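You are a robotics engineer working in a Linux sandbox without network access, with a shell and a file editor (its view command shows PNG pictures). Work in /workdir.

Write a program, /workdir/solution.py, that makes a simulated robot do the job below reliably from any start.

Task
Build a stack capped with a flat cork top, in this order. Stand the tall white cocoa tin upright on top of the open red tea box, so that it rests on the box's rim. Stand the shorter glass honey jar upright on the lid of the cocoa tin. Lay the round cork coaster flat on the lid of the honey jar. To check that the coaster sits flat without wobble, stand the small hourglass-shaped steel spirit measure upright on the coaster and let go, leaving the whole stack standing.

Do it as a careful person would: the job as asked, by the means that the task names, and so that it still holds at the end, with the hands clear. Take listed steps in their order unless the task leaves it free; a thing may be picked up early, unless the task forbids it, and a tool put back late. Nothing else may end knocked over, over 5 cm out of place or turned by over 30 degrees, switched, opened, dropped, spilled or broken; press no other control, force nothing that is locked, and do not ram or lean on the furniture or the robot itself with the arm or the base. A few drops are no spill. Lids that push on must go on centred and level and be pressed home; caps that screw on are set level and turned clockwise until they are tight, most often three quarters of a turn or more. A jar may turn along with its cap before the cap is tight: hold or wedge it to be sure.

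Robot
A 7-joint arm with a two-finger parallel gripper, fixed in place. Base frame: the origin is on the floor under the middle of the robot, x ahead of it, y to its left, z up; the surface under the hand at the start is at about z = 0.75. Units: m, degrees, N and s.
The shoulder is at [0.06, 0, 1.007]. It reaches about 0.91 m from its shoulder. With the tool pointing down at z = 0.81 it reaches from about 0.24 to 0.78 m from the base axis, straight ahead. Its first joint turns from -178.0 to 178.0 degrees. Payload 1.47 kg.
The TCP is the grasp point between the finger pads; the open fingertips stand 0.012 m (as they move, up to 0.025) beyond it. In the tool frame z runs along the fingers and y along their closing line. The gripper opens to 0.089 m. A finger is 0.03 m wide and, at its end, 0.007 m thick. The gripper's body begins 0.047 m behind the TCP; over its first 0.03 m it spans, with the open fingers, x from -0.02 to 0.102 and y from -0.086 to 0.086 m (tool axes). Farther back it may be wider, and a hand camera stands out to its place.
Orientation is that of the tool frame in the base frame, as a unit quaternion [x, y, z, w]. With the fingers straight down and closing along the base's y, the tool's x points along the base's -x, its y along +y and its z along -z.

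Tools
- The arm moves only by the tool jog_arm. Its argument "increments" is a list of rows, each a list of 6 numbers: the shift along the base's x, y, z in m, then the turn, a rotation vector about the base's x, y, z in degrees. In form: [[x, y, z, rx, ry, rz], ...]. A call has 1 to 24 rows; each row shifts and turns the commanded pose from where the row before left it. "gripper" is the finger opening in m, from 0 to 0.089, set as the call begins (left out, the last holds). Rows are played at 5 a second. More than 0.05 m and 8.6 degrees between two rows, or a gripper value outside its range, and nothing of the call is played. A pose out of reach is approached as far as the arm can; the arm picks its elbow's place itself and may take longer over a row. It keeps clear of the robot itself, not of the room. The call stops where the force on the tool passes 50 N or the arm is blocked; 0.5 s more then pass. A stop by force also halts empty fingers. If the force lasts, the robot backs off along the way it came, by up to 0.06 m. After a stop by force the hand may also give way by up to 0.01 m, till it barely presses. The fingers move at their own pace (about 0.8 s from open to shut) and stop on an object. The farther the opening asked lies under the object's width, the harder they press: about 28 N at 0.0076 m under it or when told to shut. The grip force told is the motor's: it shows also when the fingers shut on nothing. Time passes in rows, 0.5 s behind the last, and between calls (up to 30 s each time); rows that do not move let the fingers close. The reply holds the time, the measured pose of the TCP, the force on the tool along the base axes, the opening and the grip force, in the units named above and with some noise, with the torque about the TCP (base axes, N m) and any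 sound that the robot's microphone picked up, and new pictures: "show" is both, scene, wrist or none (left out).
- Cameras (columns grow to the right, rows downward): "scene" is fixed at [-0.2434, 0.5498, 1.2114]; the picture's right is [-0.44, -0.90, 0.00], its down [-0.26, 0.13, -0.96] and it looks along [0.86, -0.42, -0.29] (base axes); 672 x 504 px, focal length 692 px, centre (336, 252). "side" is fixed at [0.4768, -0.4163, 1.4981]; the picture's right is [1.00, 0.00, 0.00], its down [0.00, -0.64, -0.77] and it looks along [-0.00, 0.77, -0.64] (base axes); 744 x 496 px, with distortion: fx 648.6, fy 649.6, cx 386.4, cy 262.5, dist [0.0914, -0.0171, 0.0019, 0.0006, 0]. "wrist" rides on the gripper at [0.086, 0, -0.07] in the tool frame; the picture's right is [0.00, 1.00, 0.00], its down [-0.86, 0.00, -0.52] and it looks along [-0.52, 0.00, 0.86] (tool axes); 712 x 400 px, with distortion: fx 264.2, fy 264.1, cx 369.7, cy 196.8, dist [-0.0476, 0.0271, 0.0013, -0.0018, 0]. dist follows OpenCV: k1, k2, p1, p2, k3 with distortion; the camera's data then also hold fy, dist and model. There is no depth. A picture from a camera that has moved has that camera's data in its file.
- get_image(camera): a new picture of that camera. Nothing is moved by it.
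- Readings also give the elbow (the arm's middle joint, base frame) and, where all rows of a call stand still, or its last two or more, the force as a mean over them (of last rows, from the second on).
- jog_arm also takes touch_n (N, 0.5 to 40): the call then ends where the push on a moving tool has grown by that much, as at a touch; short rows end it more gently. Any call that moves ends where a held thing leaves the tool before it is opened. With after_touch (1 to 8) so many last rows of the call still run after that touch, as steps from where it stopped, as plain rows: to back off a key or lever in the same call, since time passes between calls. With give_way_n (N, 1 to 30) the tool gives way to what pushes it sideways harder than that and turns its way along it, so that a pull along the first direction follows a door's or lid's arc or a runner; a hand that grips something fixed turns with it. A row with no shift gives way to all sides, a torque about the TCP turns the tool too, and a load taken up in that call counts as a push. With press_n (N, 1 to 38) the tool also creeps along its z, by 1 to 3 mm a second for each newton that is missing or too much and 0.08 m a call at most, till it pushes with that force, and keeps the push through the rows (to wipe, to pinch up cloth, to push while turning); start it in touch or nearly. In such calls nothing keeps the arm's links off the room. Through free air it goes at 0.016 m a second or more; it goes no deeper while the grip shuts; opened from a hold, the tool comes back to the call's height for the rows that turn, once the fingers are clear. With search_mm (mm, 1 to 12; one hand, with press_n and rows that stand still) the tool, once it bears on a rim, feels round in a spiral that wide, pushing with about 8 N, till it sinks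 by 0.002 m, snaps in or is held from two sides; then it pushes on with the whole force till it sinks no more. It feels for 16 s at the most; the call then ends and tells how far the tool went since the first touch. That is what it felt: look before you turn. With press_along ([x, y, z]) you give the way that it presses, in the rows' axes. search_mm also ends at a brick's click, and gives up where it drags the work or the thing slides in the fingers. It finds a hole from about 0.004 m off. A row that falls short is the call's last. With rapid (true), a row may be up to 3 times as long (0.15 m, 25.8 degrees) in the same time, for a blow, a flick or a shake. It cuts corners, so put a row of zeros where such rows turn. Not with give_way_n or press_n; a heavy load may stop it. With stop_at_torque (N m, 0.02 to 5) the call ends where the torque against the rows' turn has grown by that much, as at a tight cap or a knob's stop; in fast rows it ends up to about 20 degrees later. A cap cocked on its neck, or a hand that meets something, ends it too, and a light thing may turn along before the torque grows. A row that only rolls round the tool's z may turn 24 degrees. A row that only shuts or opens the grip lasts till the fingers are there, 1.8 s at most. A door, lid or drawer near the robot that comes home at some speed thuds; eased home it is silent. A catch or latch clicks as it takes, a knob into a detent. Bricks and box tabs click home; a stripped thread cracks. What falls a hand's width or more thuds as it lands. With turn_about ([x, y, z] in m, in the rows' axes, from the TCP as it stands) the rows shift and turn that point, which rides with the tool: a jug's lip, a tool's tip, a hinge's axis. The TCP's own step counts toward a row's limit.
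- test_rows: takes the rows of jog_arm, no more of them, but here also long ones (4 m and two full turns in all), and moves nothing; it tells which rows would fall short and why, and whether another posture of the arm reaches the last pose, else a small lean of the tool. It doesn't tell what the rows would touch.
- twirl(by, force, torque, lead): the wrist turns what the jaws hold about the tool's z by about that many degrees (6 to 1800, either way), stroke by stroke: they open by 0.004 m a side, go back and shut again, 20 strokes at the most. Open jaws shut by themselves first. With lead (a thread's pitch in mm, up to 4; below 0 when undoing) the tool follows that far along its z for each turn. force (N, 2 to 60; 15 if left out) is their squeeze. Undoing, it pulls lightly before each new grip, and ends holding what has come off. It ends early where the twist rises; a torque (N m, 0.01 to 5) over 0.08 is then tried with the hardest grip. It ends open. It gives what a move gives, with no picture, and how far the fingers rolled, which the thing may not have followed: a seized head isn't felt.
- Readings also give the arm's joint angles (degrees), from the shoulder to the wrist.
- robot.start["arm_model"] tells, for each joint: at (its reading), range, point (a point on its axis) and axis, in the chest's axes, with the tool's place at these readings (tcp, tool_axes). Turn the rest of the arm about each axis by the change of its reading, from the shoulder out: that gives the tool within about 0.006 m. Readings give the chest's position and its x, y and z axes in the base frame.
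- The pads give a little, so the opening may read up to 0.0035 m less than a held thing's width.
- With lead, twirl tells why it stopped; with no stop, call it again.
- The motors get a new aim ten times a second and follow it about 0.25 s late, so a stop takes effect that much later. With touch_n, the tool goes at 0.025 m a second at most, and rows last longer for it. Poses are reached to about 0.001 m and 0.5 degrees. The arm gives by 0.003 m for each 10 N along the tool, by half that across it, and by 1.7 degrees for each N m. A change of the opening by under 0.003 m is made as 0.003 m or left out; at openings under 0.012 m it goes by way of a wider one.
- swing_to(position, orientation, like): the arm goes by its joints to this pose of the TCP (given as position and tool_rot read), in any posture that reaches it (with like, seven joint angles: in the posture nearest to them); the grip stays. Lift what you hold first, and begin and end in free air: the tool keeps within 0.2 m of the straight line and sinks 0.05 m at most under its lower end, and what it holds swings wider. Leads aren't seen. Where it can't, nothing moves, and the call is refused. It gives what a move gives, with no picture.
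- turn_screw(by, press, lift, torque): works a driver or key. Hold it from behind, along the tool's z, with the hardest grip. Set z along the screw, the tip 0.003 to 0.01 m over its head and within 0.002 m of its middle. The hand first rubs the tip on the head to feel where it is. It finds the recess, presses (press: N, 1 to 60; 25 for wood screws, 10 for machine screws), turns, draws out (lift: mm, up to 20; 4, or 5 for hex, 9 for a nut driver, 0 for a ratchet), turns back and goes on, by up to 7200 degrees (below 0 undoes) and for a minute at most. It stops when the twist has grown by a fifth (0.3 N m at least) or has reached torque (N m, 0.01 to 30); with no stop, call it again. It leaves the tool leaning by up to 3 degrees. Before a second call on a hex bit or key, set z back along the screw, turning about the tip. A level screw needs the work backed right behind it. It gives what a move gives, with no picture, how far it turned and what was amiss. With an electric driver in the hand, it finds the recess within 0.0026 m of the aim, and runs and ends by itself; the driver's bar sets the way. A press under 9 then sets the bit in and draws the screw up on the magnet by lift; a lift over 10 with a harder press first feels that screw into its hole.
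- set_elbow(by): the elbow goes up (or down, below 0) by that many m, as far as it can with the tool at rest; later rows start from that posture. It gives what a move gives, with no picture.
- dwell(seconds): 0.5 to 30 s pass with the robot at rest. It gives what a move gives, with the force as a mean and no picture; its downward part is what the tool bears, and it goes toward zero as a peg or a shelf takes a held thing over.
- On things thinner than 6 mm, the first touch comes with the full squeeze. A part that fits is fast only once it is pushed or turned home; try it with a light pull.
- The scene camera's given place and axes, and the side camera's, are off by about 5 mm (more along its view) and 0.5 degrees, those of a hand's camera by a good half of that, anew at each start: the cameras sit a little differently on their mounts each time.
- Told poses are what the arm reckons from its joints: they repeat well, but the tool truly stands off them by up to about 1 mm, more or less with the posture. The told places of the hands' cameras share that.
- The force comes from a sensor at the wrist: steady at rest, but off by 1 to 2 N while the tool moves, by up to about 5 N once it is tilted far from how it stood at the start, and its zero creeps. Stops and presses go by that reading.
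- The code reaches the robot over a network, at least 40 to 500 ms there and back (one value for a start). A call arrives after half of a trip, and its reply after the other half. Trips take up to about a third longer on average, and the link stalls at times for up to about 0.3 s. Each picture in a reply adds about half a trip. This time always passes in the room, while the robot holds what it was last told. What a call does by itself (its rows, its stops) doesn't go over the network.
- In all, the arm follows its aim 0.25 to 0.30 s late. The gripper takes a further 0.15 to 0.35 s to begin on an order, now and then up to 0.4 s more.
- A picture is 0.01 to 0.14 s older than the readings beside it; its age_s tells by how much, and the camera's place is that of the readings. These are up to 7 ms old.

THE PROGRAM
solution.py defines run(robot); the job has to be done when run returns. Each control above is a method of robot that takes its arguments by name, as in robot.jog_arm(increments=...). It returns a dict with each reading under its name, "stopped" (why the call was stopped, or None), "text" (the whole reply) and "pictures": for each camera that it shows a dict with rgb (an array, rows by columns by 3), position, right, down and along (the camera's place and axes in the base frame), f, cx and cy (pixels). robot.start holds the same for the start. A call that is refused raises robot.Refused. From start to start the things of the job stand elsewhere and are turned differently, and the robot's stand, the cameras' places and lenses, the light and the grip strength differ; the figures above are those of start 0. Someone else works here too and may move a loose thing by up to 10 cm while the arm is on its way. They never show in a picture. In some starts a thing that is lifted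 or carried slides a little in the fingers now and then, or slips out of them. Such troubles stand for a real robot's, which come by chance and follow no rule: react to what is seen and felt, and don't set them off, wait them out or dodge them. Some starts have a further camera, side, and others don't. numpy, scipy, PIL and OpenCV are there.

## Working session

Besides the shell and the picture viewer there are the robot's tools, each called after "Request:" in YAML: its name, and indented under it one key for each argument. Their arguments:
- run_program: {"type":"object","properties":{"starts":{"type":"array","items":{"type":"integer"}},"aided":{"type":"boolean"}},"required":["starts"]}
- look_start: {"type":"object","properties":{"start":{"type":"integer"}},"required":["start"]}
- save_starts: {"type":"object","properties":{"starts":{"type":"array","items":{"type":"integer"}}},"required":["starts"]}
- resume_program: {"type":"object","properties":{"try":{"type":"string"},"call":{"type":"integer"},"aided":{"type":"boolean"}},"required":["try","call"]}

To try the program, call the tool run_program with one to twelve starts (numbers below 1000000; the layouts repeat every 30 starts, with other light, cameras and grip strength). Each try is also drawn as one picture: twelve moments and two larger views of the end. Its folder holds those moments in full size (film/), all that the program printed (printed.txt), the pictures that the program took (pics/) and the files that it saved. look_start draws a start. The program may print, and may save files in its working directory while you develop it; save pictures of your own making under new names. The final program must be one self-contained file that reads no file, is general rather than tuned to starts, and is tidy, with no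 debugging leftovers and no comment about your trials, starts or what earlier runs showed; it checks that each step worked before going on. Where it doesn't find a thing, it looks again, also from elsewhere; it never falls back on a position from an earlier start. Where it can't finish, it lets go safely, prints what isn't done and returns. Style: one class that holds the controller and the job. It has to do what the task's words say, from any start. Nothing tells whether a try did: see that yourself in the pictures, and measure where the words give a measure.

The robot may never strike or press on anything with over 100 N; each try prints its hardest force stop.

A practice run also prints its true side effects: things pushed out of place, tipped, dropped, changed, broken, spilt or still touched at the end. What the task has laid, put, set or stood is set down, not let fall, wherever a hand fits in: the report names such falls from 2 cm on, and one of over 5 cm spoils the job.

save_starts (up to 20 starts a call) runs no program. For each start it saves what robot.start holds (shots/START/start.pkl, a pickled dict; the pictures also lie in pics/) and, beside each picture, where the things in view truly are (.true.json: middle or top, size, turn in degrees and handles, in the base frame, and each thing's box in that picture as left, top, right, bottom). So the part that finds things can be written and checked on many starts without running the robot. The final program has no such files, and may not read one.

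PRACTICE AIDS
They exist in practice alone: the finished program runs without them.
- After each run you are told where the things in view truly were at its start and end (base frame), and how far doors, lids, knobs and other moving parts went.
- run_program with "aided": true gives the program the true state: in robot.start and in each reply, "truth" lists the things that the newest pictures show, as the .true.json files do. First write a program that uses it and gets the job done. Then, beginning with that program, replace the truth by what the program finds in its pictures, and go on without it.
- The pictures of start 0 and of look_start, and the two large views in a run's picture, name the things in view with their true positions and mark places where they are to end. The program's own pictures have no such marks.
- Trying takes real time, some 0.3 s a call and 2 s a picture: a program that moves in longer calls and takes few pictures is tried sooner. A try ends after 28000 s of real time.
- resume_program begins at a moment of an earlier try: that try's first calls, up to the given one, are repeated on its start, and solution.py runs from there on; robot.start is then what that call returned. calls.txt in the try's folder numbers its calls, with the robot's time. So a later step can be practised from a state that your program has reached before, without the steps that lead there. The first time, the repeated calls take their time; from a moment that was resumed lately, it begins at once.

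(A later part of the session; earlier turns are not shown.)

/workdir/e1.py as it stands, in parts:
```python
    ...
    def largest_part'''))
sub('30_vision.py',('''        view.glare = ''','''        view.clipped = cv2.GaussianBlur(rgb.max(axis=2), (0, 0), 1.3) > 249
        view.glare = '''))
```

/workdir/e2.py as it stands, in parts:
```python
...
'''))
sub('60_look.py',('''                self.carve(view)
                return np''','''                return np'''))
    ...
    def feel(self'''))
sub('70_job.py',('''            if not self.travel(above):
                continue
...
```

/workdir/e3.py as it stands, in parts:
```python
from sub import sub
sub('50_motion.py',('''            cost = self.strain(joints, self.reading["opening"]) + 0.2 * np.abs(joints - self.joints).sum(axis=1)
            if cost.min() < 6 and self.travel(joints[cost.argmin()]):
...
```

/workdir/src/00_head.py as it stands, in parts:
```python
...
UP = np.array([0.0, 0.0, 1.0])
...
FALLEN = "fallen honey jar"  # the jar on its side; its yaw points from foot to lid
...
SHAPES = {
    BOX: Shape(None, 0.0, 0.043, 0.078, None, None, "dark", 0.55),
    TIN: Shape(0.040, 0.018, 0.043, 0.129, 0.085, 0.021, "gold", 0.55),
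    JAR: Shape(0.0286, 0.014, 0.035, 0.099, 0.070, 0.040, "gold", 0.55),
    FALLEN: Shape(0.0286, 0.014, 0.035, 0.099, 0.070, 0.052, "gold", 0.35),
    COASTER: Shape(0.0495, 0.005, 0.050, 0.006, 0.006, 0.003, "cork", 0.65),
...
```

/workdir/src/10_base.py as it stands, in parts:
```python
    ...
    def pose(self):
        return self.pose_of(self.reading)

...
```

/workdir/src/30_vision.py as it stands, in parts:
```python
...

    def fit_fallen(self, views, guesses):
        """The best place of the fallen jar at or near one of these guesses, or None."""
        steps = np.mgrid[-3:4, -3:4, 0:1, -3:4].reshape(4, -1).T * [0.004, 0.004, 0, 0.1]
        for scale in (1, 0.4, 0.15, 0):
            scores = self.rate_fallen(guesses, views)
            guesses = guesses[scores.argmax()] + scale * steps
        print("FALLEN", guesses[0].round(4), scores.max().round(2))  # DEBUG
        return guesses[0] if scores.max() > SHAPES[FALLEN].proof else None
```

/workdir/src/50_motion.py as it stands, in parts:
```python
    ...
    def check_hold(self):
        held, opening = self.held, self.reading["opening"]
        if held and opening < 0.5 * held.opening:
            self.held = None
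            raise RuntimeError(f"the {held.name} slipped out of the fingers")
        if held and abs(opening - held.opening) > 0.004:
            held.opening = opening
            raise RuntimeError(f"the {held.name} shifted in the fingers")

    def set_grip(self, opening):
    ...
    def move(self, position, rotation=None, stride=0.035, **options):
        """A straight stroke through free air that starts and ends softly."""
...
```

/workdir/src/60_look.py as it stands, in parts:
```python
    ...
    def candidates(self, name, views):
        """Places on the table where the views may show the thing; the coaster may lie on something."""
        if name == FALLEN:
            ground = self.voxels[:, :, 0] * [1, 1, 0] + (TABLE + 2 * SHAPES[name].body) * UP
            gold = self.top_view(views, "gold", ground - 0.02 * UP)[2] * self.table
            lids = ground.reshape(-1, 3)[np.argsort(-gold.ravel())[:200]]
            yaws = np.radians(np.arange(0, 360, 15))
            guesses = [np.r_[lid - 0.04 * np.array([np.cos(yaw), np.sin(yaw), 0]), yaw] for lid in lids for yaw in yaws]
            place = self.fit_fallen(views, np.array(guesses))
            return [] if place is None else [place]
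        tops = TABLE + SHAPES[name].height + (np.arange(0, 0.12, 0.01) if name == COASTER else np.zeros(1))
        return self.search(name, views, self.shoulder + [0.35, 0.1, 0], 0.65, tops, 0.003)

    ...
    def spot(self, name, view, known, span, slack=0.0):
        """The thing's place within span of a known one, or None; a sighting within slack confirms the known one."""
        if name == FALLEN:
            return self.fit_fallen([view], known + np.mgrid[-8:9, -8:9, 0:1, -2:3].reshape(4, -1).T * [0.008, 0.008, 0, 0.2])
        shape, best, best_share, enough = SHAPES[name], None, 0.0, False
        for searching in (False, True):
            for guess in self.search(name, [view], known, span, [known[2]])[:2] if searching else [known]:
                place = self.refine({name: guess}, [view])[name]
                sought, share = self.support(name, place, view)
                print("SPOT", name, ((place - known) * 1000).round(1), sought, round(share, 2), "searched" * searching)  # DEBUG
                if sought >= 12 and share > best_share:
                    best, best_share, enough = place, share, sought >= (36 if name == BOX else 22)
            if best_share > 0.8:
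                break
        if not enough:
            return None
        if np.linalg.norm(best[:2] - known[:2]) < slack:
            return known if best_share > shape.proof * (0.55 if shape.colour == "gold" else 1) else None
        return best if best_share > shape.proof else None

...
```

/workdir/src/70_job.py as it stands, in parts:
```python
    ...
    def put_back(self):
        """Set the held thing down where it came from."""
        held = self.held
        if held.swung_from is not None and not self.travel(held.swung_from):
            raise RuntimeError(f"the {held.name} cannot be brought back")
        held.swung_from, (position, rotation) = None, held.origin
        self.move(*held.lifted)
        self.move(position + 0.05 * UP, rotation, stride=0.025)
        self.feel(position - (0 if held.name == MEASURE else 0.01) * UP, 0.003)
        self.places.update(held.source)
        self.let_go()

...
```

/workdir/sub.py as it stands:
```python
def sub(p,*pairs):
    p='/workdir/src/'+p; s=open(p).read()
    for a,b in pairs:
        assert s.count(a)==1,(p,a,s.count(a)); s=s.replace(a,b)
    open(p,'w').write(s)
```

Request:
run_program:
  starts: [45,52,55,57]

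```text
start 45: the program ran to its end; ended at 1033 s after 601 calls; force stops 0; side effects: honey tipped; honey was dropped, not set down; picture: runs/030_start45/film.png
truly, at the start (base frame, m): cocoa tin middle [0.446, 0.1, 0.813], turned 39.0 degrees; tea box middle [0.541, 0.257, 0.789], turned -121.0 degrees; honey jar middle [0.663, 0.318, 0.798], turned 37.0 degrees; lid middle [0.446, 0.1, 0.87], turned 39.0 degrees; coaster middle [0.551, 0.439, 0.815], turned -45.0 degrees; lid middle [0.663, 0.318, 0.842], turned 37.0 degrees; spirit measure middle [0.387, 0.295, 0.794], turned -80.0 degrees
truly, at the end (base frame, m): cocoa tin middle [0.543, 0.258, 0.891], turned 40.0 degrees; tea box middle [0.541, 0.257, 0.789], turned -121.0 degrees; honey jar middle [0.583, 0.357, 0.784], turned 57.0 degrees; lid middle [0.543, 0.258, 0.948], turned 40.0 degrees; coaster middle [0.487, 0.517, 0.753], turned -58.0 degrees; lid middle [0.545, 0.382, 0.783], turned 57.0 degrees; spirit measure middle [0.387, 0.295, 0.794], turned -80.0 degrees; dial middle [0.54, 0.454, 0.798], turned to 0.3 degrees (shut 0.0, open 355.0); kitchen timer middle [0.54, 0.454, 0.767], turned -49.0 degrees; green ice cream ball middle [0.827, 0.207, 0.779], turned -5.0 degrees; blue ice cream ball middle [0.836, 0.172, 0.779], turned 35.0 degrees; green ice cream ball middle [0.853, 0.234, 0.779], turned -45.0 degrees; blue ice cream ball middle [0.84, 0.193, 0.767], turned 155.0 degrees; small bowl middle [0.863, 0.198, 0.773], turned -45.0 degrees; green ice cream ball middle [0.857, 0.174, 0.767], turned -165.0 degrees; green ice cream ball middle [0.863, 0.198, 0.767], turned -45.0 degrees
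truly, parts that move: dial turns from 0 (shut) to 355 (open) degrees: 0 at the start, 0 to 0.3 on the way, 0.3 at the end; syrup pump slides from 0 (shut) to 13 (open) mm: -0 at the start, -0 to -0 on the way, -0 at the end; window handle turns from 0 (shut) to 90 (open) degrees: 0 at the start, 0 to 0 on the way, 0 at the end
Setback: the honey jar slipped out of the fingers. Setback: the honey jar cannot be found. Setback: the honey jar cannot be found. Setback: the honey jar cannot be found. Setback: the honey jar cannot be found. Setback: the honey jar cannot be found. Setback: the honey jar cannot be found. Setback: the honey jar cannot be found. Setback: the honey jar cannot be found. Setback: the honey jar cannot be found. Not done: stacking the honey jar, the coaster, the spirit measure.

start 52: the program ran to its end; ended at 470 s after 222 calls; force stops 0; side effects: honey was dropped, not set down; picture: runs/030_start52/film.png
truly, at the start (base frame, m): cocoa tin middle [0.629, -0.028, 0.813], turned -55.0 degrees; tea box middle [0.484, 0.249, 0.789], turned -175.0 degrees; honey jar middle [0.663, 0.245, 0.798], turned -53.0 degrees; lid middle [0.629, -0.028, 0.87], turned -55.0 degrees; coaster middle [0.551, 0.439, 0.815], turned -45.0 degrees; lid middle [0.663, 0.245, 0.842], turned -53.0 degrees; spirit measure middle [0.465, 0.501, 0.794], turned -145.0 degrees
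truly, at the end (base frame, m): cocoa tin middle [0.484, 0.249, 0.891], turned -56.0 degrees; tea box middle [0.484, 0.249, 0.789], turned -175.0 degrees; honey jar middle [0.484, 0.251, 1.005], turned -12.0 degrees; lid middle [0.484, 0.249, 0.948], turned -56.0 degrees; coaster middle [0.482, 0.254, 1.059], turned -85.0 degrees; lid middle [0.484, 0.251, 1.049], turned -12.0 degrees; spirit measure middle [0.481, 0.254, 1.106], turned -175.0 degrees
truly, parts that move: dial turns from 0 (shut) to 355 (open) degrees: 0 at the start, 0 to 0 on the way, 0 at the end; syrup pump slides from 0 (shut) to 13 (open) mm: -0 at the start, -0 to -0 on the way, -0 at the end
Setback: the honey jar slipped out of the fingers. Setback: the honey jar shifted in the fingers. Setback: the honey jar slipped out of the fingers. Setback: the honey jar shifted in the fingers. MOVED honey jar 0.0294010466200838

start 55: the program ran to its end; ended at 274 s after 145 calls; force stops 0; side effects: honey tipped; honey was dropped, not set down; picture: runs/030_start55/film.png
truly, at the start (base frame, m): cocoa tin middle [0.325, 0.076, 0.813], turned 48.0 degrees; tea box middle [0.321, 0.386, 0.789], turned -119.0 degrees; honey jar middle [0.764, 0.213, 0.798], turned -54.0 degrees; lid middle [0.325, 0.076, 0.87], turned 48.0 degrees; coaster middle [0.55, 0.52, 0.815], turned -90.0 degrees; lid middle [0.764, 0.213, 0.842], turned -54.0 degrees; spirit measure middle [0.411, 0.521, 0.794], turned -51.0 degrees; dial middle [0.55, 0.52, 0.798], turned to 0.0 degrees (shut 0.0, open 355.0)
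truly, at the end (base frame, m): cocoa tin middle [0.322, 0.388, 0.891], turned 48.0 degrees; tea box middle [0.321, 0.386, 0.789], turned -119.0 degrees; honey jar middle [0.838, 0.265, 0.785], turned -57.0 degrees; lid middle [0.322, 0.388, 0.948], turned 48.0 degrees; coaster middle [0.55, 0.52, 0.815], turned -90.0 degrees; lid middle [0.876, 0.29, 0.785], turned -57.0 degrees; spirit measure middle [0.411, 0.521, 0.794], turned -51.0 degrees; round glass middle [0.802, 0.391, 0.796], turned -90.0 degrees; lump of yoghurt slush middle [0.803, 0.389, 0.794], turned -91.0 degrees; squeezed yoghurt bottle middle [0.882, 0.161, 0.769], turned 170.0 degrees; foil lid of the dark blue yoghurt bottle middle [0.859, 0.452, 0.846]; crumpled foil lid middle [0.771, 0.139, 0.754], turned -88.0 degrees; green ice cream ball middle [0.618, 0.162, 0.779], turned -90.0 degrees; blue ice cream ball middle [0.637, 0.129, 0.779], turned -130.0 degrees; dark blue yoghurt bottle middle [0.856, 0.452, 0.799], turned 99.0 degrees; green ice cream ball middle [0.621, 0.142, 0.767], turned 30.0 degrees
truly, parts that move: dial turns from 0 (shut) to 355 (open) degrees: 0 at the start, 0 to 0 on the way, 0 at the end; syrup pump slides from 0 (shut) to 13 (open) mm: -0 at the start, -0 to -0 on the way, -0 at the end
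Setback: the honey jar slipped out of the fingers. NOPLAN 0.3 NOPLAN 0.11 NOPLAN 0.05 Setback: no grip brings the fallen honey jar onto the stack. NOPLAN 0.3 NOPLAN 0.11 NOPLAN 0.05 Setback: no grip brings the fallen honey jar onto the stack. NOPLAN 0.3 NOPLAN 0.11 NOPLAN 0.05 Setback: no grip brings the fallen honey jar onto the stack. NOPLAN 0.3 NOPLAN 0.11 NOPLAN 0.05 Setback: no grip brings the fallen honey jar onto the stack. NOPLAN 0.3 NOPLAN 0.11 NOPLAN 0.05 Setback: no grip brings the fallen honey jar onto the stack. NOPLAN 0.3 NOPLAN 0.11 NOPLAN 0.05 Setback: no grip brings the fallen honey jar onto the stack. NOPLAN 0.3 NOPLAN 0.11 NOPLAN 0.05 Setback: no grip brings the fallen honey jar onto the stack. NOPLAN 0.3 NOPLAN 0.11 NOPLAN 0.05 Setback: no grip brings the fallen honey jar onto the stack. NOPLAN 0.3 NOPLAN 0.11 NOPLAN 0.05 Setback: no grip brings the fallen honey jar onto the stack. Not done: stacking the honey jar, the coaster, the spirit measure.

start 57: the program ran to its end; ended at 915 s after 589 calls; force stops 0; side effects: honey/cap on the floor; honey broken; spilled 217 ml or g; honey/cap was pushed out of place; honey was dropped, not set down; something was spilt; picture: runs/030_start57/film.png
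truly, at the start (base frame, m): cocoa tin middle [0.651, -0.021, 0.813], turned -46.0 degrees; tea box middle [0.411, 0.274, 0.789], turned -25.0 degrees; honey jar middle [0.527, 0.121, 0.798], turned 145.0 degrees; lid middle [0.651, -0.021, 0.87], turned -46.0 degrees; coaster middle [0.516, 0.474, 0.815], turned -45.0 degrees; lid middle [0.527, 0.121, 0.842], turned 145.0 degrees; spirit measure middle [0.246, 0.364, 0.794], turned -40.0 degrees
truly, at the end (base frame, m): cocoa tin middle [0.41, 0.275, 0.891], turned -46.0 degrees; tea box middle [0.411, 0.274, 0.789], turned -25.0 degrees; honey jar middle [29.066, -17.761, -59.99], turned 20.0 degrees; lid middle [0.41, 0.275, 0.948], turned -46.0 degrees; coaster middle [0.516, 0.474, 0.815], turned -45.0 degrees; lid middle [0.361, 0.315, 0.02], turned 40.0 degrees; spirit measure middle [0.246, 0.364, 0.794], turned -40.0 degrees; dial middle [0.516, 0.474, 0.798], turned to 0.0 degrees (shut 0.0, open 355.0); kitchen timer middle [0.516, 0.474, 0.767], turned -45.0 degrees
truly, parts that move: dial turns from 0 (shut) to 355 (open) degrees: 0 at the start, 0 to 0 on the way, 0 at the end; syrup pump slides from 0 (shut) to 13 (open) mm: -0 at the start, -0 to -0 on the way, -0 at the end
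Setback: the honey jar slipped out of the fingers. Setback: the honey jar cannot be found. Setback: the honey jar cannot be found. Setback: the honey jar cannot be found. Setback: the honey jar cannot be found. Setback: the honey jar cannot be found. Setback: the honey jar cannot be found. Setback: the honey jar cannot be found. Setback: the honey jar cannot be found. Setback: the honey jar cannot be found. Not done: stacking the honey jar, the coaster, the spirit measure.
```

```bash
cd /workdir && grep -n "Setback\|PLAN\|FALLEN\|TOUCH\|MOVED" runs/030_start52/dbg.txt | cut -c1-140; n=$(grep -n "PLAN fallen" runs/030_start52/dbg.txt | head -1 | cut -d: -f1); sed -n "$n,+62p" runs/030_start52/dbg.txt | cut -c1-175
```

```text
52:PLAN cocoa tin cost 0.14 0.12 0 0 0 [ -3.  26.  -0. 101.   0.  53.  -3.]
81:TOUCH -0.0002 [-0.1, 0.0, -2.2]
87:PLAN honey jar cost 0.33 0.30 0 9 0 [ 25.  43.  -1.  82. -10.  52.  75.]
107:Setback: the honey jar slipped out of the fingers.
167:FALLEN [0.675  0.1682 0.82   4.8924] 0.44
171:FALLEN [0.678  0.1666 0.82   4.7924] 0.64
176:FALLEN [0.6774 0.1666 0.82   4.8074] 0.66
179:PLAN fallen honey jar cost 7.78 1.78 0 30 0 [ 5. 46. -0. 84. 37. 57. 67.]
191:Setback: the honey jar shifted in the fingers.
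194:Setback: the honey jar slipped out of the fingers.
239:PLAN honey jar cost 0.08 0.07 0 0 0 [  5.  32.   3. 100.  -2.  48.  10.]
256:Setback: the honey jar shifted in the fingers.
268:PLAN honey jar cost 0.10 0.09 0 0 0 [ 11.  32.  -3. 100.   2.  48.   7.]
277:MOVED honey jar 0.0294010466200838
278:PLAN honey jar cost 0.04 0.03 0 0 0 [11. 32.  0. 99. -0. 48. 11.]
303:TOUCH -0.0005 [-0.2, 0.2, -5.3]
309:PLAN coaster cost 2.37 2.09 0 78 0 [  49.   31.    6.  127. -141.   62.   73.]
341:TOUCH 0.0033 [-1.5, 4.4, 1.2]
343:TOUCH 0.0033 [-1.8, 4.1, 1.3]
350:PLAN spirit measure cost 4.51 3.25 0 68 0 [ 64.  52. -11. 120.  10. -58.   7.]
PLAN fallen honey jar cost 7.78 1.78 0 30 0 [ 5. 46. -0. 84. 37. 57. 67.]
  #95 jog_a 4 {'gripper': 0.089} t 199.4 [0.6793, 0.1658, 1.0204] [16 18  0 92 -7 51 20] F [-0.9, 1.7, -0.5] T [-0.23, -0.14, -0.08] o 0.0888  
TRAVEL 0 0.0 0.056 [ 2. 37. -2. 79. 33. 70. 71.]
  #96 swing 0 {} t 201.4 [0.6818, 0.1169, 0.8995] [ 2 37 -2 79 34 70 71] F [0.8, 0.0, -0.5] T [0.06, 0.11, 0.06] o 0.0888  
  #97 jog_a 9 {'touch_n': 4} t 204.5 [0.6829, 0.1158, 0.8501] [ 2 41 -2 82 35 65 68] F [0.9, 0.1, -0.2] T [0.02, 0.13, 0.08] o 0.0888  
  #98 jog_a 2 {'touch_n': 4} t 205.7 [0.6818, 0.1163, 0.8502] [ 2 40 -2 82 35 65 68] F [0.8, 0.0, -0.1] T [0.04, 0.12, 0.08] o 0.0888  
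  #99 jog_a 24 {'touch_n': 4} t 211.3 [0.6788, 0.1532, 0.7852] [ 5 46  0 84 37 57 67] F [1.3, 0.2, -0.8] T [0.05, 0.16, 0.11] o 0.0888  
  #100 jog_a 4 {'gripper': 0.0} t 213.5 [0.6784, 0.153, 0.7853] [ 5 46  0 84 37 57 67] F [1.2, -0.1, -0.7] T [0.1, 0.11, 0.12] o 0.0701  
  #101 jog_a 6 {} t 215.4 [0.6785, 0.1528, 0.8651] [ 6 39 -1 82 34 64 72] F [1.0, -0.1, -5.5] T [-0.02, 0.13, 0.09] o 0.0691  
TRAVEL 93 0.67 0.058 [ 45.  30.  10.  72. -50. 120. 127.]
  #102 swing 0 {} t 217.1 [0.6527, 0.1302, 0.9737] [12 34 -2 67  5 85 79] F [0.2, -0.3, -5.0] T [0.01, 0.02, 0.0] o 0.0691  
  #103 swing 0 {} t 218.8 [0.6275, 0.0645, 1.1197] [ 18  29  -3  54 -21 103  84] F [-1.6, -0.3, 0.3] T [0.04, -0.17, 0.08] o 0.0379 the held thing left the tool; the commanded
Setback: the honey jar shifted in the fingers.
TRAVEL 0 0.0 0.079 [ 6. 39. -1. 82. 34. 64. 72.]
  #104 swing 0 {} t 220.4 [0.6549, 0.1318, 0.9708] [12 34 -3 68  7 84 78] F [0.5, -0.9, -0.4] T [0.16, 0.09, -0.01] o 0.0  
Setback: the honey jar slipped out of the fingers.
  #105 jog_a 4 {'gripper': 0.089} t 223.0 [0.6553, 0.1326, 0.9714] [12 34 -3 68  7 84 78] F [0.5, -0.6, -0.4] T [0.11, 0.09, 0.0] o 0.0888  
TRAVEL 0 0.0 0.092 [ 32.  -2.   7.  92. -18.  83.  70.]
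  #106 swing 0 {} t 224.9 [0.4868, 0.2481, 1.1573] [ 32  -2   7  92 -18  83  70] F [-1.1, 1.3, 0.0] T [-0.19, -0.13, -0.04] o 0.0888  
  #107 jog_a 1 {'show': 'wrist'} t 225.9 [0.4869, 0.248, 1.157] [ 32  -2   7  92 -18  83  70] F [-1.0, 1.4, -0.2] T [-0.2, -0.14, -0.04] o 0.0888  
SPOT cocoa tin [ 0.2 -0.2 -0.  -0. ] 64 1.0 
NOTE cocoa tin [0.4864 0.2491 0.9569 0.0957] t 225.9
  #108 jog_a 4 {'gripper': 0.089} t 227.7 [0.4869, 0.248, 1.1571] [ 32  -2   7  92 -18  83  70] F [-0.9, 1.4, -0.4] T [-0.2, -0.14, -0.04] o 0.0888  
TRAVEL 0 0.0 0.099 [ 30. -23.  -0. 119.  -0.  58.   0.]
  #109 swing 0 {} t 230.0 [0.4578, 0.2308, 1.1503] [ 30 -23   0 119   0  58   0] F [-0.6, 2.2, -0.5] T [-0.28, -0.11, -0.13] o 0.0888  
  #110 jog_a 1 {'show': 'wrist'} t 231.0 [0.4579, 0.2309, 1.1504] [ 30 -23   0 119   0  58   0] F [-0.5, 2.0, -0.4] T [-0.26, -0.1, -0.12] o 0.0888  
TRAVEL 0 0.0 0.067 [ 30. -45.  -0. 131.  -0.  72.   0.]
  #111 swing 0 {} t 233.1 [0.3452, 0.1653, 1.1501] [ 29 -45   0 132   0  72   0] F [-0.5, 1.5, -0.8] T [-0.17, -0.1, -0.07] o 0.0888  
  #112 jog_a 1 {'show': 'wrist'} t 234.1 [0.3454, 0.1654, 1.1504] [ 29 -45   0 131   0  72   0] F [-0.4, 1.4, -0.3] T [-0.17, -0.07, -0.07] o 0.0888  
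TRAVEL 0 0.0 0.062 [ 60. -45.  -0. 131.  -0.  72.   0.]
  #113 swing 0 {} t 236.3 [0.2242, 0.2866, 1.15] [ 60 -45   0 131   0  72   0] F [-0.1, 1.1, -0.4] T [-0.13, -0.01, -0.03] o 0.0888  
  #114 jog_a 1 {'show': 'wrist'} t 237.3 [0.2241, 0.2866, 1.15] [ 60 -45   0 131   0  72   0] F [0.0, 1.0, -0.2] T [-0.12, 0.0, -0.02] o 0.0888  
TRAVEL 0 0.0 0.067 [ 60. -23.  -0. 119.  -0.  58.   0.]
  #115 swing 0 {} t 239.2 [0.2896, 0.3994, 1.1497] [ 59 -23   0 119   0  58   0] F [0.1, 1.3, -1.0] T [-0.1, -0.02, -0.03] o 0.0888  
  #116 jog_a 1 {'show': 'wrist'} t 240.2 [0.2894, 0.399, 1.15] [ 59 -23   0 119   0  58   0] F [0.3, 1.3, -0.6] T [-0.12, 0.02, -0.01] o 0.0888  
TRAVEL 0 0.0 0.099 [60.  3. -0. 98. -0. 44.  0.]
  #117 swing 0 {} t 242.3 [0.3689, 0.5382, 1.1499] [58  3  2 98  0 44  0] F [0.1, 1.8, -0.3] T [-0.18, 0.0, -0.06] o 0.0888  
  #118 jog_a 1 {'show': 'wrist'} t 243.2 [0.3687, 0.5379, 1.1501] [58  3  2 98  0 44  0] F [0.2, 1.7, -0.3] T [-0.16, 0.01, -0.04] o 0.0888  
TRAVEL 0 0.0 0.08 [ 90. -23.  -0. 119.  -0.  58.   0.]
  #119 swing 0 {} t 245.3 [0.0576, 0.4594, 1.1502] [ 88 -23   2 119   1  58  -1] F [0.3, 0.4, -0.6] T [0.01, 0.06, 0.05] o 0.0888  
  #120 jog_a 1 {'show': 'wrist'} t 246.2 [0.0589, 0.46, 1.1501] [ 88 -23   2 119   1  58  -1] F [0.8, 0.2, -0.5] T [0.04, 0.1, 0.06] o 0.0888  
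TRAVEL 0 0.0 0.041 [81.  3. 10. 98. -1. 44.  0.]
  #121 swing 0 {} t 249.1 [0.0588, 0.6193, 1.1504] [85  2  5 99  0 44  0] F [1.0, 0.5, -0.4] T [0.0, 0.11, 0.1] o 0.0888  
  #122 jog_a 1 {'show': 'wrist'} t 250.8 [0.0587, 0.6193, 1.1504] [85  2  5 99  0 44  0] F [1.0, 0.4, -0.4] T [0.0, 0.11, 0.09] o 0.0888  
TRAVEL 0 0.0 0.04 [30.  3. -0. 98. -0. 44.  0.]
  #123 swing 0 {} t 252.9 [0.3702, 0.5366, 1.1505] [66  2 -6 98  1 44 -1] F [0.0, 1.8, -0.3] T [-0.19, -0.01, -0.06] o 0.0888  
  #124 swing 0 {} t 255.4 [0.595, 0.3127, 1.1503] [ 48   3 -18  98   1  44  -1] F [-1.0, 2.3, -0.3] T [-0.26, -0.15, -0.21] o 0.0888  
  #125 jog_a 1 {'show': 'wrist'} t 257.1 [0.5957, 0.3115, 1.1506] [ 48   3 -18  98   1  44  -1] F [-0.6, 2.4, -0.2] T [-0.28, -0.08, -0.2] o 0.0888  
TRAVEL 0 0.0 0.077 [  1. -23.  -0. 119.  -0.  58.   0.]
  #126 swing 0 {} t 259.7 [0.5198, 0.0008, 1.15] [  1 -23   0 119   0  58   0] F [-1.0, 1.9, -0.2] T [-0.25, -0.14, -0.12] o 0.0888  
  #127 jog_a 1 {'show': 'wrist'} t 260.6 [0.5202, 0.0013, 1.1499] [  1 -23   0 119   0  58   0] F [-1.1, 2.0, -0.3] T [-0.27, -0.15, -0.13] o 0.0888  
TRAVEL 0 0.0 0.077 [ 0.  3. -0. 98. -0. 44.  0.]
  #128 swing 0 {} t 262.6 [0.6808, 0.0016, 1.1499] [ 1  3  0 98  0 45  0] F [-1.4, 2.6, -0.4] T [-0.33, -0.18, -0.21] o 0.0888  
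  #129 jog_a 1 {'show': 'wrist'} t 263.6 [0.6801, 0.0017, 1.1503] [ 1  2  0 98  0 44  0] F [-1.2, 2.6, -0.1] T [-0.32, -0.16, -0.22] o 0.0888  
PEAKS honey jar [0.8, 0.45]
TRAVEL 0 0.0 0.146 [  9.   5.   1. 104.  -4.  51.  11.]
  #130 swing 0 {} t 266.4 [0.6368, 0.0833, 1.0495] [  6   5   4 104  -4  51  11] F [-0.8, 1.3, -0.2] T [-0.17, -0.12, -0.05] o 0.0888  
  #131 jog_a 1 {'show': 'wrist'} t 268.2 [0.6363, 0.085, 1.0495] [  6   5   4 104  -5  51  12] F [-0.7, 1.5, -0.5] T [-0.22, -0.11, -0.07] o 0.0888  
SPOT honey jar [ 0.  -2.1 -0.  -0. ] 64 0.94 
NOTE honey jar [ 0.6351  0.0829  0.849  -0.    ] t 268.2
PLAN honey jar cost 0.08 0.07 0 0 0 [  5.  32.   3. 100.  -2.  48.  10.]
  #132 jog_a 4 {'gripper': 0.089} t 270.9 [0.6363, 0.085, 1.0495] [  6   5   4 104  -5  51  12] F [-0.5, 1.6, -0.4] T [-0.22, -0.09, -0.08] o 0.0888  
TRAVEL 0 0.0 0.059 [ 5. 23.  4. 92. -2. 65.  9.]
```

```bash
cd /workdir && grep "Setback\|FALLEN\|PEAKS honey" runs/030_start45/dbg.txt | cut -c1-140 | head -24
```

```text
PEAKS honey jar [0.76, 0.52]
Setback: the honey jar slipped out of the fingers.
PEAKS honey jar [0.36, 0.28, 0.25, 0.21]
PEAKS honey jar [0.53]
PEAKS honey jar [0.41]
PEAKS honey jar [0.24]
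FALLEN [0.5822 0.3634 0.82   2.578 ] 0.29
PEAKS honey jar [0.31, 0.27, 0.23, 0.21]
PEAKS honey jar [0.48]
PEAKS honey jar [0.41]
PEAKS honey jar [0.23]
FALLEN [0.5819 0.3643 0.82   2.5262] 0.27
Setback: the honey jar cannot be found.
PEAKS honey jar [0.36, 0.28, 0.21, 0.21]
PEAKS honey jar [0.49]
PEAKS honey jar [0.41]
PEAKS honey jar [0.23]
FALLEN [0.5822 0.3634 0.82   2.578 ] 0.28
PEAKS honey jar [0.32, 0.28, 0.23]
PEAKS honey jar [0.51]
PEAKS honey jar [0.41]
FALLEN [0.5829 0.3637 0.82   2.5012] 0.27
Setback: the honey jar cannot be found.
PEAKS honey jar [0.37, 0.29, 0.25, 0.2]
```

View /workdir/runs/030_start52/film.png

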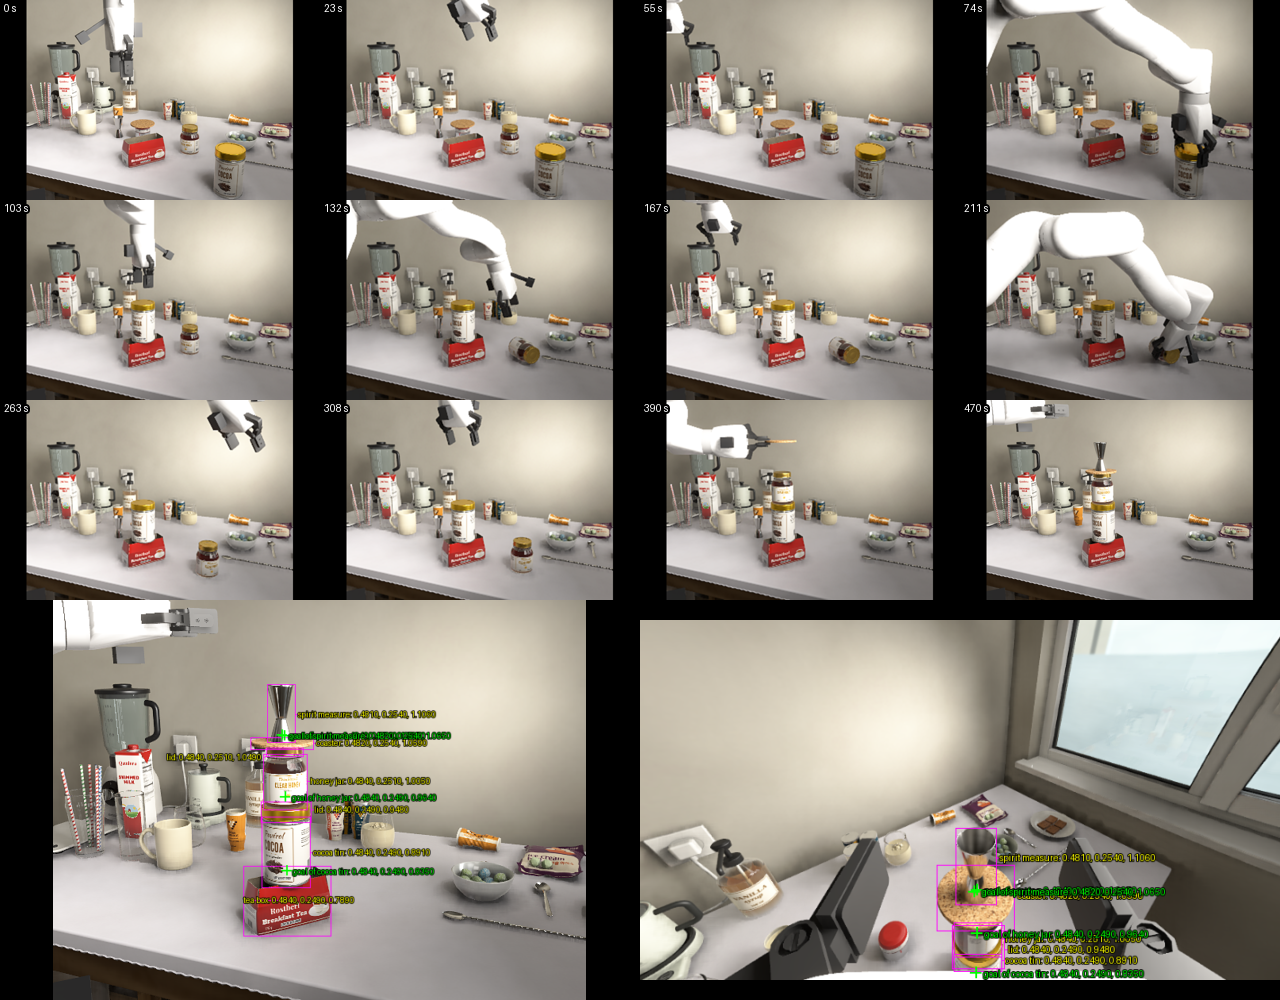

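```bash
cd /workdir && sed -n "248,307p" runs/030_start52/dbg.txt | cut -c1-230; grep -h "side effects" runs/027*/printed.txt runs/027*/calls.txt | head -3; ls runs/030_start52; tail -5 runs/030_start52/calls.txt | cut -c1-300
```

```text
  #136 jog_a 1 {'show': 'wrist'} t 277.5 [0.6354, 0.0826, 0.8842] [ 5 26  4 96 -2 58  9] F [0.1, -0.1, 0.0] T [0.02, 0.01, 0.01] o 0.0888  
SPOT honey jar [-0.5 -0.1 -0.  -0. ] 64 0.95 
NOTE honey jar [ 0.6345  0.0824  0.8489 -0.    ] t 277.5
 honey jar 0.0005224022843201375
  #137 jog_a 2 {'touch_n': 4} t 278.9 [0.6345, 0.0832, 0.8841] [ 5 26  4 97 -2 57  9] F [0.2, -0.3, -0.4] T [0.06, 0.03, 0.01] o 0.0888  
  #138 jog_a 24 {'touch_n': 4} t 284.4 [0.6345, 0.0829, 0.809] [  6  32   3 100  -2  48  10] F [-0.1, 0.0, -0.2] T [0.01, -0.01, 0.0] o 0.0888  
  #139 jog_a 4 {'gripper': 0.0} t 286.6 [0.6347, 0.0825, 0.8093] [  6  32   3 100  -2  48  10] F [0.3, 0.2, -0.2] T [-0.06, -0.02, 0.03] o 0.0684  
  #140 jog_a 16 {} t 288.8 [0.6347, 0.0827, 0.88] [ 6 26  3 97 -2 57 10] F [-0.3, -0.3, -5.5] T [0.05, -0.05, 0.0] o 0.0592 stopped in row 6: the held thing left the tool; the commanded pose is now the measured one 
Setback: the honey jar shifted in the fingers.
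  #141 jog_a 9 {} t 291.4 [0.6347, 0.0828, 1.0566] [ 6 22  4 74 -2 84  9] F [0.0, 0.2, -5.7] T [-0.02, -0.01, 0.0] o 0.0592  
  #142 jog_a 13 {} t 295.0 [0.6345, 0.0825, 0.8587] [ 5 27  3 99 -2 54  9] F [-0.2, -0.1, -5.3] T [0.02, -0.05, 0.0] o 0.0592  
  #143 jog_a 20 {'touch_n': 3} t 296.3 [0.6344, 0.0827, 0.855] [ 5 28  3 99 -2 54  9] F [-0.1, -0.2, -4.8] T [0.04, -0.02, 0.01] o 0.0592 stopped in row 3: the force on the tool changed by as much as was asked; the commanded pose 
  #144 jog_a 4 {'gripper': 0.089} t 298.5 [0.6346, 0.0827, 0.8556] [ 5 28  3 99 -1 53  9] F [-0.2, 0.9, 0.2] T [0.09, -0.05, -0.01] o 0.0888  
  #145 jog_a 8 {} t 300.9 [0.6335, 0.082, 0.9454] [ 5 22  3 92 -1 66  9] F [-0.2, 0.0, -0.5] T [0.02, -0.02, -0.01] o 0.0888  
  #146 jog_a 4 {'gripper': 0.089} t 302.5 [0.6335, 0.082, 0.945] [ 5 22  3 92 -1 66  9] F [-0.1, 0.2, -0.4] T [-0.02, -0.01, -0.01] o 0.0888  
TRAVEL 0 0.0 0.07 [ 21. -12.   8. 105.   2.  67.  -1.]
  #147 swing 0 {} t 304.2 [0.4871, 0.2501, 1.1575] [ 20 -12   9 105   2  67  -2] F [-0.7, 1.6, -0.7] T [-0.18, -0.16, -0.09] o 0.0888  
  #148 jog_a 1 {'show': 'wrist'} t 305.2 [0.4877, 0.2489, 1.1571] [ 20 -12   9 105   2  67  -1] F [-0.2, 1.3, -0.4] T [-0.16, -0.04, -0.06] o 0.0888  
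SPOT cocoa tin [-1.2  1.7 -0.  -0. ] 64 0.98 
NOTE cocoa tin [0.4853 0.2509 0.9569 0.0957] t 305.2
PLAN honey jar cost 0.10 0.09 0 0 0 [ 11.  32.  -3. 100.   2.  48.   7.]
  #149 jog_a 4 {'gripper': 0.089} t 308.0 [0.4877, 0.2489, 1.1571] [ 20 -12   9 105   2  67  -1] F [-0.3, 1.3, -0.5] T [-0.16, -0.06, -0.06] o 0.0888  
TRAVEL 0 0.0 0.059 [11. 23. -4. 93.  2. 65.  7.]
  #150 swing 0 {} t 309.7 [0.635, 0.0815, 0.9329] [ 9 23 -2 92  1 65  8] F [-0.3, -0.5, -1.0] T [0.09, -0.05, 0.01] o 0.0888  
  #151 jog_a 1 {'show': 'wrist'} t 310.7 [0.6348, 0.0824, 0.9339] [ 9 23 -2 93  0 64  8] F [0.0, -0.1, -0.8] T [0.03, 0.0, 0.0] o 0.0888  
SPOT honey jar [0. 0. 0. 0.] 64 0.03 
PEAKS honey jar [0.92]
SPOT honey jar [-1.4 29.4 -0.   0. ] 64 0.94 searched
NOTE honey jar [ 0.6332  0.1118  0.8489 -0.    ] t 310.7
MOVED honey jar 0.0294010466200838
PLAN honey jar cost 0.04 0.03 0 0 0 [11. 32.  0. 99. -0. 48. 11.]
  #152 jog_a 4 {'gripper': 0.089} t 313.5 [0.6348, 0.0824, 0.9339] [ 9 23 -2 93  0 65  8] F [-0.3, 0.0, -0.8] T [0.02, -0.04, 0.0] o 0.0888  
TRAVEL 0 0.0 0.057 [11. 23.  0. 92. -0. 65. 11.]
  #153 swing 0 {} t 314.6 [0.6332, 0.1113, 0.9339] [12 23 -1 92  0 65 11] F [-0.1, -0.4, -0.5] T [0.07, -0.01, 0.01] o 0.0888  
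  #154 jog_a 1 {'show': 'wrist'} t 315.6 [0.6331, 0.1117, 0.9339] [12 23 -1 92  0 65 11] F [-0.2, -0.2, -0.5] T [0.04, -0.04, -0.01] o 0.0888  
SPOT honey jar [-0.3  0.3 -0.  -0. ] 64 0.98 
NOTE honey jar [ 0.6328  0.1121  0.8489 -0.    ] t 315.6
 honey jar 0.00043990978894122663
  #155 jog_a 9 {'touch_n': 4} t 318.9 [0.6338, 0.1121, 0.8838] [12 26  0 96  0 58 11] F [-0.1, -0.4, -0.5] T [0.07, -0.02, 0.01] o 0.0888  
  #156 jog_a 1 {'show': 'wrist'} t 319.9 [0.6338, 0.1122, 0.8842] [12 26  0 96  0 58 11] F [0.1, -0.4, -0.6] T [0.07, 0.0, 0.01] o 0.0888  
SPOT honey jar [ 0.3 -0.1 -0.  -0. ] 64 0.95 
NOTE honey jar [ 0.6331  0.112   0.8488 -0.    ] t 319.9
 honey jar 0.00025974197375543205
  #157 jog_a 2 {'touch_n': 4} t 321.2 [0.6327, 0.1126, 0.8832] [12 26  0 96  0 58 11] F [0.0, -0.2, -0.6] T [0.04, 0.0, 0.0] o 0.0888  
  #158 jog_a 24 {'touch_n': 4} t 326.8 [0.6322, 0.1122, 0.809] [ 12  32   0 100   0  48  11] F [-0.4, 0.3, -0.7] T [-0.04, -0.05, 0.0] o 0.0888  
  #159 jog_a 4 {'gripper': 0.0} t 328.8 [0.6323, 0.1117, 0.8094] [ 12  32   0 100   0  48  11] F [-0.2, 0.3, -0.7] T [-0.14, 0.02, 0.02] o 0.0684  
  #160 jog_a 16 {} t 332.9 [0.6323, 0.1121, 1.0559] [11 22  0 74  0 84 11] F [-0.1, 0.0, -5.4] T [0.02, -0.03, -0.01] o 0.0684  
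  #161 jog_a 10 {} t 335.7 [0.4841, 0.2508, 1.0559] [23  2  8 99  0 78 31] F [-0.4, 0.1, -5.7] T [0.01, -0.07, 0.0] o 0.0684  
  #162 jog_a 1 {'show': 'wrist'} t 336.7 [0.4844, 0.2506, 1.0558] [23  3  8 99  0 78 31] F [-0.4, 0.0, -5.7] T [0.02, -0.07, 0.0] o 0.0684  
SPOT cocoa tin [ 0.2 -0.8 -0.  -0. ] 26 0.92 
NOTE cocoa tin [0.4853 0.2509 0.9569 0.0957] t 336.7
  #163 jog_a 2 {} t 338.1 [0.4844, 0.2506, 1.0559] [23  3  8 99  0 78 31] F [-0.4, 0.1, -5.6] T [0.0, -0.07, 0.01] o 0.0684  
  #164 jog_a 2 {} t 339.3 [0.4847, 0.2507, 1.0516] [ 23   3   8 100   0  77  31] F [0.0, 0.2, -5.2] T [-0.01, -0.03, 0.0] o 0.0684  
  #165 jog_a 14 {'touch_n': 3} t 342.9 [0.4851, 0.2514, 1.0293] [ 23   3   8 103  -1  74  31] F [-0.2, 0.3, -5.7] T [-0.02, -0.05, 0.01] o 0.0684  
  #166 jog_a 13 {'touch_n': 3} t 345.8 [0.4846, 0.251, 1.016] [ 23   3   8 105  -1  72  31] F [-0.2, 0.2, -5.3] T [-0.01, -0.02, 0.01] o 0.0679 stopped in row 11: the force on the tool changed by as much as was asked; the commande
TOUCH -0.0005 [-0.2, 0.2, -5.3]
  #167 jog_a 4 {'gripper': 0.089} t 347.8 [0.4846, 0.251, 1.016] [ 23   3   8 105  -1  72  31] F [-0.2, 0.0, -0.4] T [0.01, -0.03, 0.0] o 0.0888  
  #168 jog_a 8 {} t 350.2 [0.4844, 0.2513, 1.1062] [23  4  8 90 -1 87 31] F [-0.3, -0.1, -0.6] T [0.02, -0.06, 0.0] o 0.0888  
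  #169 jog_a 1 {'show': 'wrist'} t 351.2 [0.4844, 0.2512, 1.1062] [23  4  8 90 -1 87 31] F [-0.3, -0.1, -0.5] T [0.03, -0.05, 0.0] o 0.0888  
SPOT honey jar [-0.2  0.3 -0.  -0. ] 64 0.95 
calls.txt
dbg.txt
film
film.png
log.pkl
pics
printed.txt
solution.py
218 464.2 s jog_arm
219 465.9 s jog_arm
220 466.9 s jog_arm
221 469.0 s jog_arm
222 469.9 s jog_arm
```

```bash
cd /workdir && cat rs.py; echo "b.build=lambda:None" > c0.py; python3 rs.py 030_start52 139 c0.py
```

```text
import json,sys
def rs(t,c,code=None): json.dump({'try':t,'call':c,'code':code},open('/workdir/resume.json','w'))
if __name__=='__main__': rs(sys.argv[1],int(sys.argv[2]),open(sys.argv[3]).read() if len(sys.argv)>3 else None)
```

Request:
resume_program:
  try: "030_start52"
  call: 139

```text
start 52: the program ran to its end; ended at 287 s after 0 calls; force stops 0; side effects: honey is still touched; honey was dropped, not set down; picture: runs/031_start52/film.png
truly, at the start (base frame, m): cocoa tin middle [0.629, -0.028, 0.813], turned -55.0 degrees; tea box middle [0.484, 0.249, 0.789], turned -175.0 degrees; honey jar middle [0.663, 0.245, 0.798], turned -53.0 degrees; lid middle [0.629, -0.028, 0.87], turned -55.0 degrees; coaster middle [0.551, 0.439, 0.815], turned -45.0 degrees; lid middle [0.663, 0.245, 0.842], turned -53.0 degrees; spirit measure middle [0.465, 0.501, 0.794], turned -145.0 degrees
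truly, at the end (base frame, m): cocoa tin middle [0.484, 0.249, 0.891], turned -56.0 degrees; tea box middle [0.484, 0.249, 0.789], turned -175.0 degrees; honey jar middle [0.633, 0.082, 0.798], turned -10.0 degrees; lid middle [0.484, 0.249, 0.948], turned -56.0 degrees; coaster middle [0.551, 0.439, 0.815], turned -45.0 degrees; lid middle [0.633, 0.082, 0.843], turned -10.0 degrees; spirit measure middle [0.465, 0.501, 0.794], turned -145.0 degrees; bar spoon middle [0.838, 0.046, 0.754], turned 133.0 degrees; blue ice cream ball middle [0.836, 0.172, 0.779], turned 35.0 degrees; green ice cream ball middle [0.827, 0.207, 0.779], turned -5.0 degrees; blue ice cream ball middle [0.84, 0.193, 0.767], turned 155.0 degrees; green ice cream ball middle [0.857, 0.174, 0.767], turned -165.0 degrees; green ice cream ball middle [0.845, 0.216, 0.767], turned 115.0 degrees; small bowl middle [0.863, 0.198, 0.773], turned -45.0 degrees; green ice cream ball middle [0.863, 0.198, 0.767], turned -45.0 degrees; green ice cream ball middle [0.879, 0.18, 0.767], turned -5.0 degrees
truly, parts that move: dial turns from 0 (shut) to 355 (open) degrees: 0 at the start, 0 to 0 on the way, 0 at the end; syrup pump slides from 0 (shut) to 13 (open) mm: -0 at the start, -0 to -0 on the way, -0 at the end
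```

```bash
cd /workdir && python3 rs.py 030_start52 102 c0.py
```

```text
(no output)
```

Request:
resume_program:
  try: "030_start52"
  call: 102

```text
start 52: the program ran to its end; ended at 217 s after 0 calls; force stops 0; side effects: honey tipped; honey is still touched; picture: runs/032_start52/film.png
truly, at the start (base frame, m): cocoa tin middle [0.629, -0.028, 0.813], turned -55.0 degrees; tea box middle [0.484, 0.249, 0.789], turned -175.0 degrees; honey jar middle [0.663, 0.245, 0.798], turned -53.0 degrees; lid middle [0.629, -0.028, 0.87], turned -55.0 degrees; coaster middle [0.551, 0.439, 0.815], turned -45.0 degrees; lid middle [0.663, 0.245, 0.842], turned -53.0 degrees; spirit measure middle [0.465, 0.501, 0.794], turned -145.0 degrees
truly, at the end (base frame, m): cocoa tin middle [0.484, 0.249, 0.891], turned -56.0 degrees; tea box middle [0.484, 0.249, 0.789], turned -175.0 degrees; honey jar middle [0.648, 0.142, 0.967], turned -19.0 degrees; lid middle [0.484, 0.249, 0.948], turned -56.0 degrees; coaster middle [0.551, 0.439, 0.815], turned -45.0 degrees; lid middle [0.664, 0.106, 0.988], turned -19.0 degrees; spirit measure middle [0.465, 0.501, 0.794], turned -145.0 degrees; blue ice cream ball middle [0.836, 0.172, 0.779], turned 35.0 degrees; green ice cream ball middle [0.827, 0.207, 0.779], turned -5.0 degrees; bar spoon middle [0.838, 0.046, 0.754], turned 133.0 degrees; blue ice cream ball middle [0.84, 0.193, 0.767], turned 155.0 degrees; green ice cream ball middle [0.857, 0.174, 0.767], turned -165.0 degrees; green ice cream ball middle [0.845, 0.216, 0.767], turned 115.0 degrees; green ice cream ball middle [0.853, 0.234, 0.779], turned -45.0 degrees; small bowl middle [0.863, 0.198, 0.773], turned -45.0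 degrees; green ice cream ball middle [0.863, 0.198, 0.767], turned -45.0 degrees
truly, parts that move: dial turns from 0 (shut) to 355 (open) degrees: 0 at the start, 0 to 0 on the way, 0 at the end; syrup pump slides from 0 (shut) to 13 (open) mm: -0 at the start, -0 to -0 on the way, -0 at the end
```

```bash
cd /workdir && python3 rs.py 030_start52 141 c0.py
```

```text
(no output)
```

Request:
resume_program:
  try: "030_start52"
  call: 141

```text
start 52: the program ran to its end; ended at 293 s after 0 calls; force stops 0; side effects: honey is still touched; honey was dropped, not set down; picture: runs/033_start52/film.png
truly, at the start (base frame, m): cocoa tin middle [0.629, -0.028, 0.813], turned -55.0 degrees; tea box middle [0.484, 0.249, 0.789], turned -175.0 degrees; honey jar middle [0.663, 0.245, 0.798], turned -53.0 degrees; lid middle [0.629, -0.028, 0.87], turned -55.0 degrees; coaster middle [0.551, 0.439, 0.815], turned -45.0 degrees; lid middle [0.663, 0.245, 0.842], turned -53.0 degrees; spirit measure middle [0.465, 0.501, 0.794], turned -145.0 degrees
truly, at the end (base frame, m): cocoa tin middle [0.484, 0.249, 0.891], turned -56.0 degrees; tea box middle [0.484, 0.249, 0.789], turned -175.0 degrees; honey jar middle [0.632, 0.082, 1.152], turned -15.0 degrees; lid middle [0.484, 0.249, 0.948], turned -56.0 degrees; coaster middle [0.551, 0.439, 0.815], turned -45.0 degrees; lid middle [0.632, 0.082, 1.197], turned -15.0 degrees; spirit measure middle [0.465, 0.501, 0.794], turned -145.0 degrees; blue ice cream ball middle [0.836, 0.172, 0.779], turned 35.0 degrees
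```

```bash
cd /workdir && rm drop.on && cat > e4.py <<'EOF'
from sub import sub
sub('50_motion.py',('''        held, opening = self.held, self.reading["opening"]
        if held and opening < 0.5 * held.opening:
            self.held = None
            raise RuntimeError(f"the {held.name} slipped out of the fingers")
        if held and abs(opening - held.opening) > 0.004:
            held.opening = opening
            raise RuntimeError(f"the {held.name} shifted in the fingers")
''','''        """When the fingers close further on a held thing, let them settle and tell what has become of it."""
        held = self.held
        if not held or abs(self.reading["opening"] - held.opening) < min(0.004, held.opening / 2):
            return
        self.reading = self.robot.dwell(seconds=1)
        if self.reading["opening"] < held.opening / 2:
            self.held = None
            raise RuntimeError(f"the {held.name} slipped out of the fingers")
        held.opening = self.reading["opening"]
        raise RuntimeError(f"the {held.name} shifted in the fingers")
'''))
sub('70_job.py',('''        self.move(*held.lifted)
        self.move(position + 0.05 * UP, rotation, stride=0.025)
''','''        if np.linalg.norm(self.pose[0][:2] - position[:2]) > 0.01:
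            self.move(np.r_[self.pose[0][:2], max(self.pose[0][2], held.lifted[0][2])])
            self.move(*held.lifted)
        self.move(np.r_[position[:2], min(self.pose[0][2], position[2] + 0.07)], rotation, stride=0.025)
'''))
sub('30_vision.py',('''    def fit_fallen(self, views, guesses):
        """The best place of the fallen jar at or near one of these guesses, or None."""''','''    def fit_fallen(self, views, guesses):
        """The best place of the fallen jar at or near one of these guesses, and its score."""'''),
('''        return guesses[0] if scores.max() > SHAPES[FALLEN].proof else None''','''        return guesses[0], scores.max()'''))
sub('60_look.py',('''            place = self.fit_fallen(views, np.array(guesses))
            return [] if place is None else [place]
''','''            place, score = self.fit_fallen(views, np.array(guesses))
            return [place] if score > SHAPES[name].proof / 2 else []
'''),('''            return self.fit_fallen([view], known + np.mgrid[-8:9, -8:9, 0:1, -2:3].reshape(4, -1).T * [0.008, 0.008, 0, 0.2])
''','''            steps = np.mgrid[-8:9, -8:9, 0:1, -2:3].reshape(4, -1).T * [0.008, 0.008, 0, 0.2]
            place, score = self.fit_fallen([view], known + steps)
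            return place if score > SHAPES[name].proof else None
'''))
EOF
python3 e4.py && python3 dev.py && python3 -c "import solution" && echo ok
```

```text
ok
```

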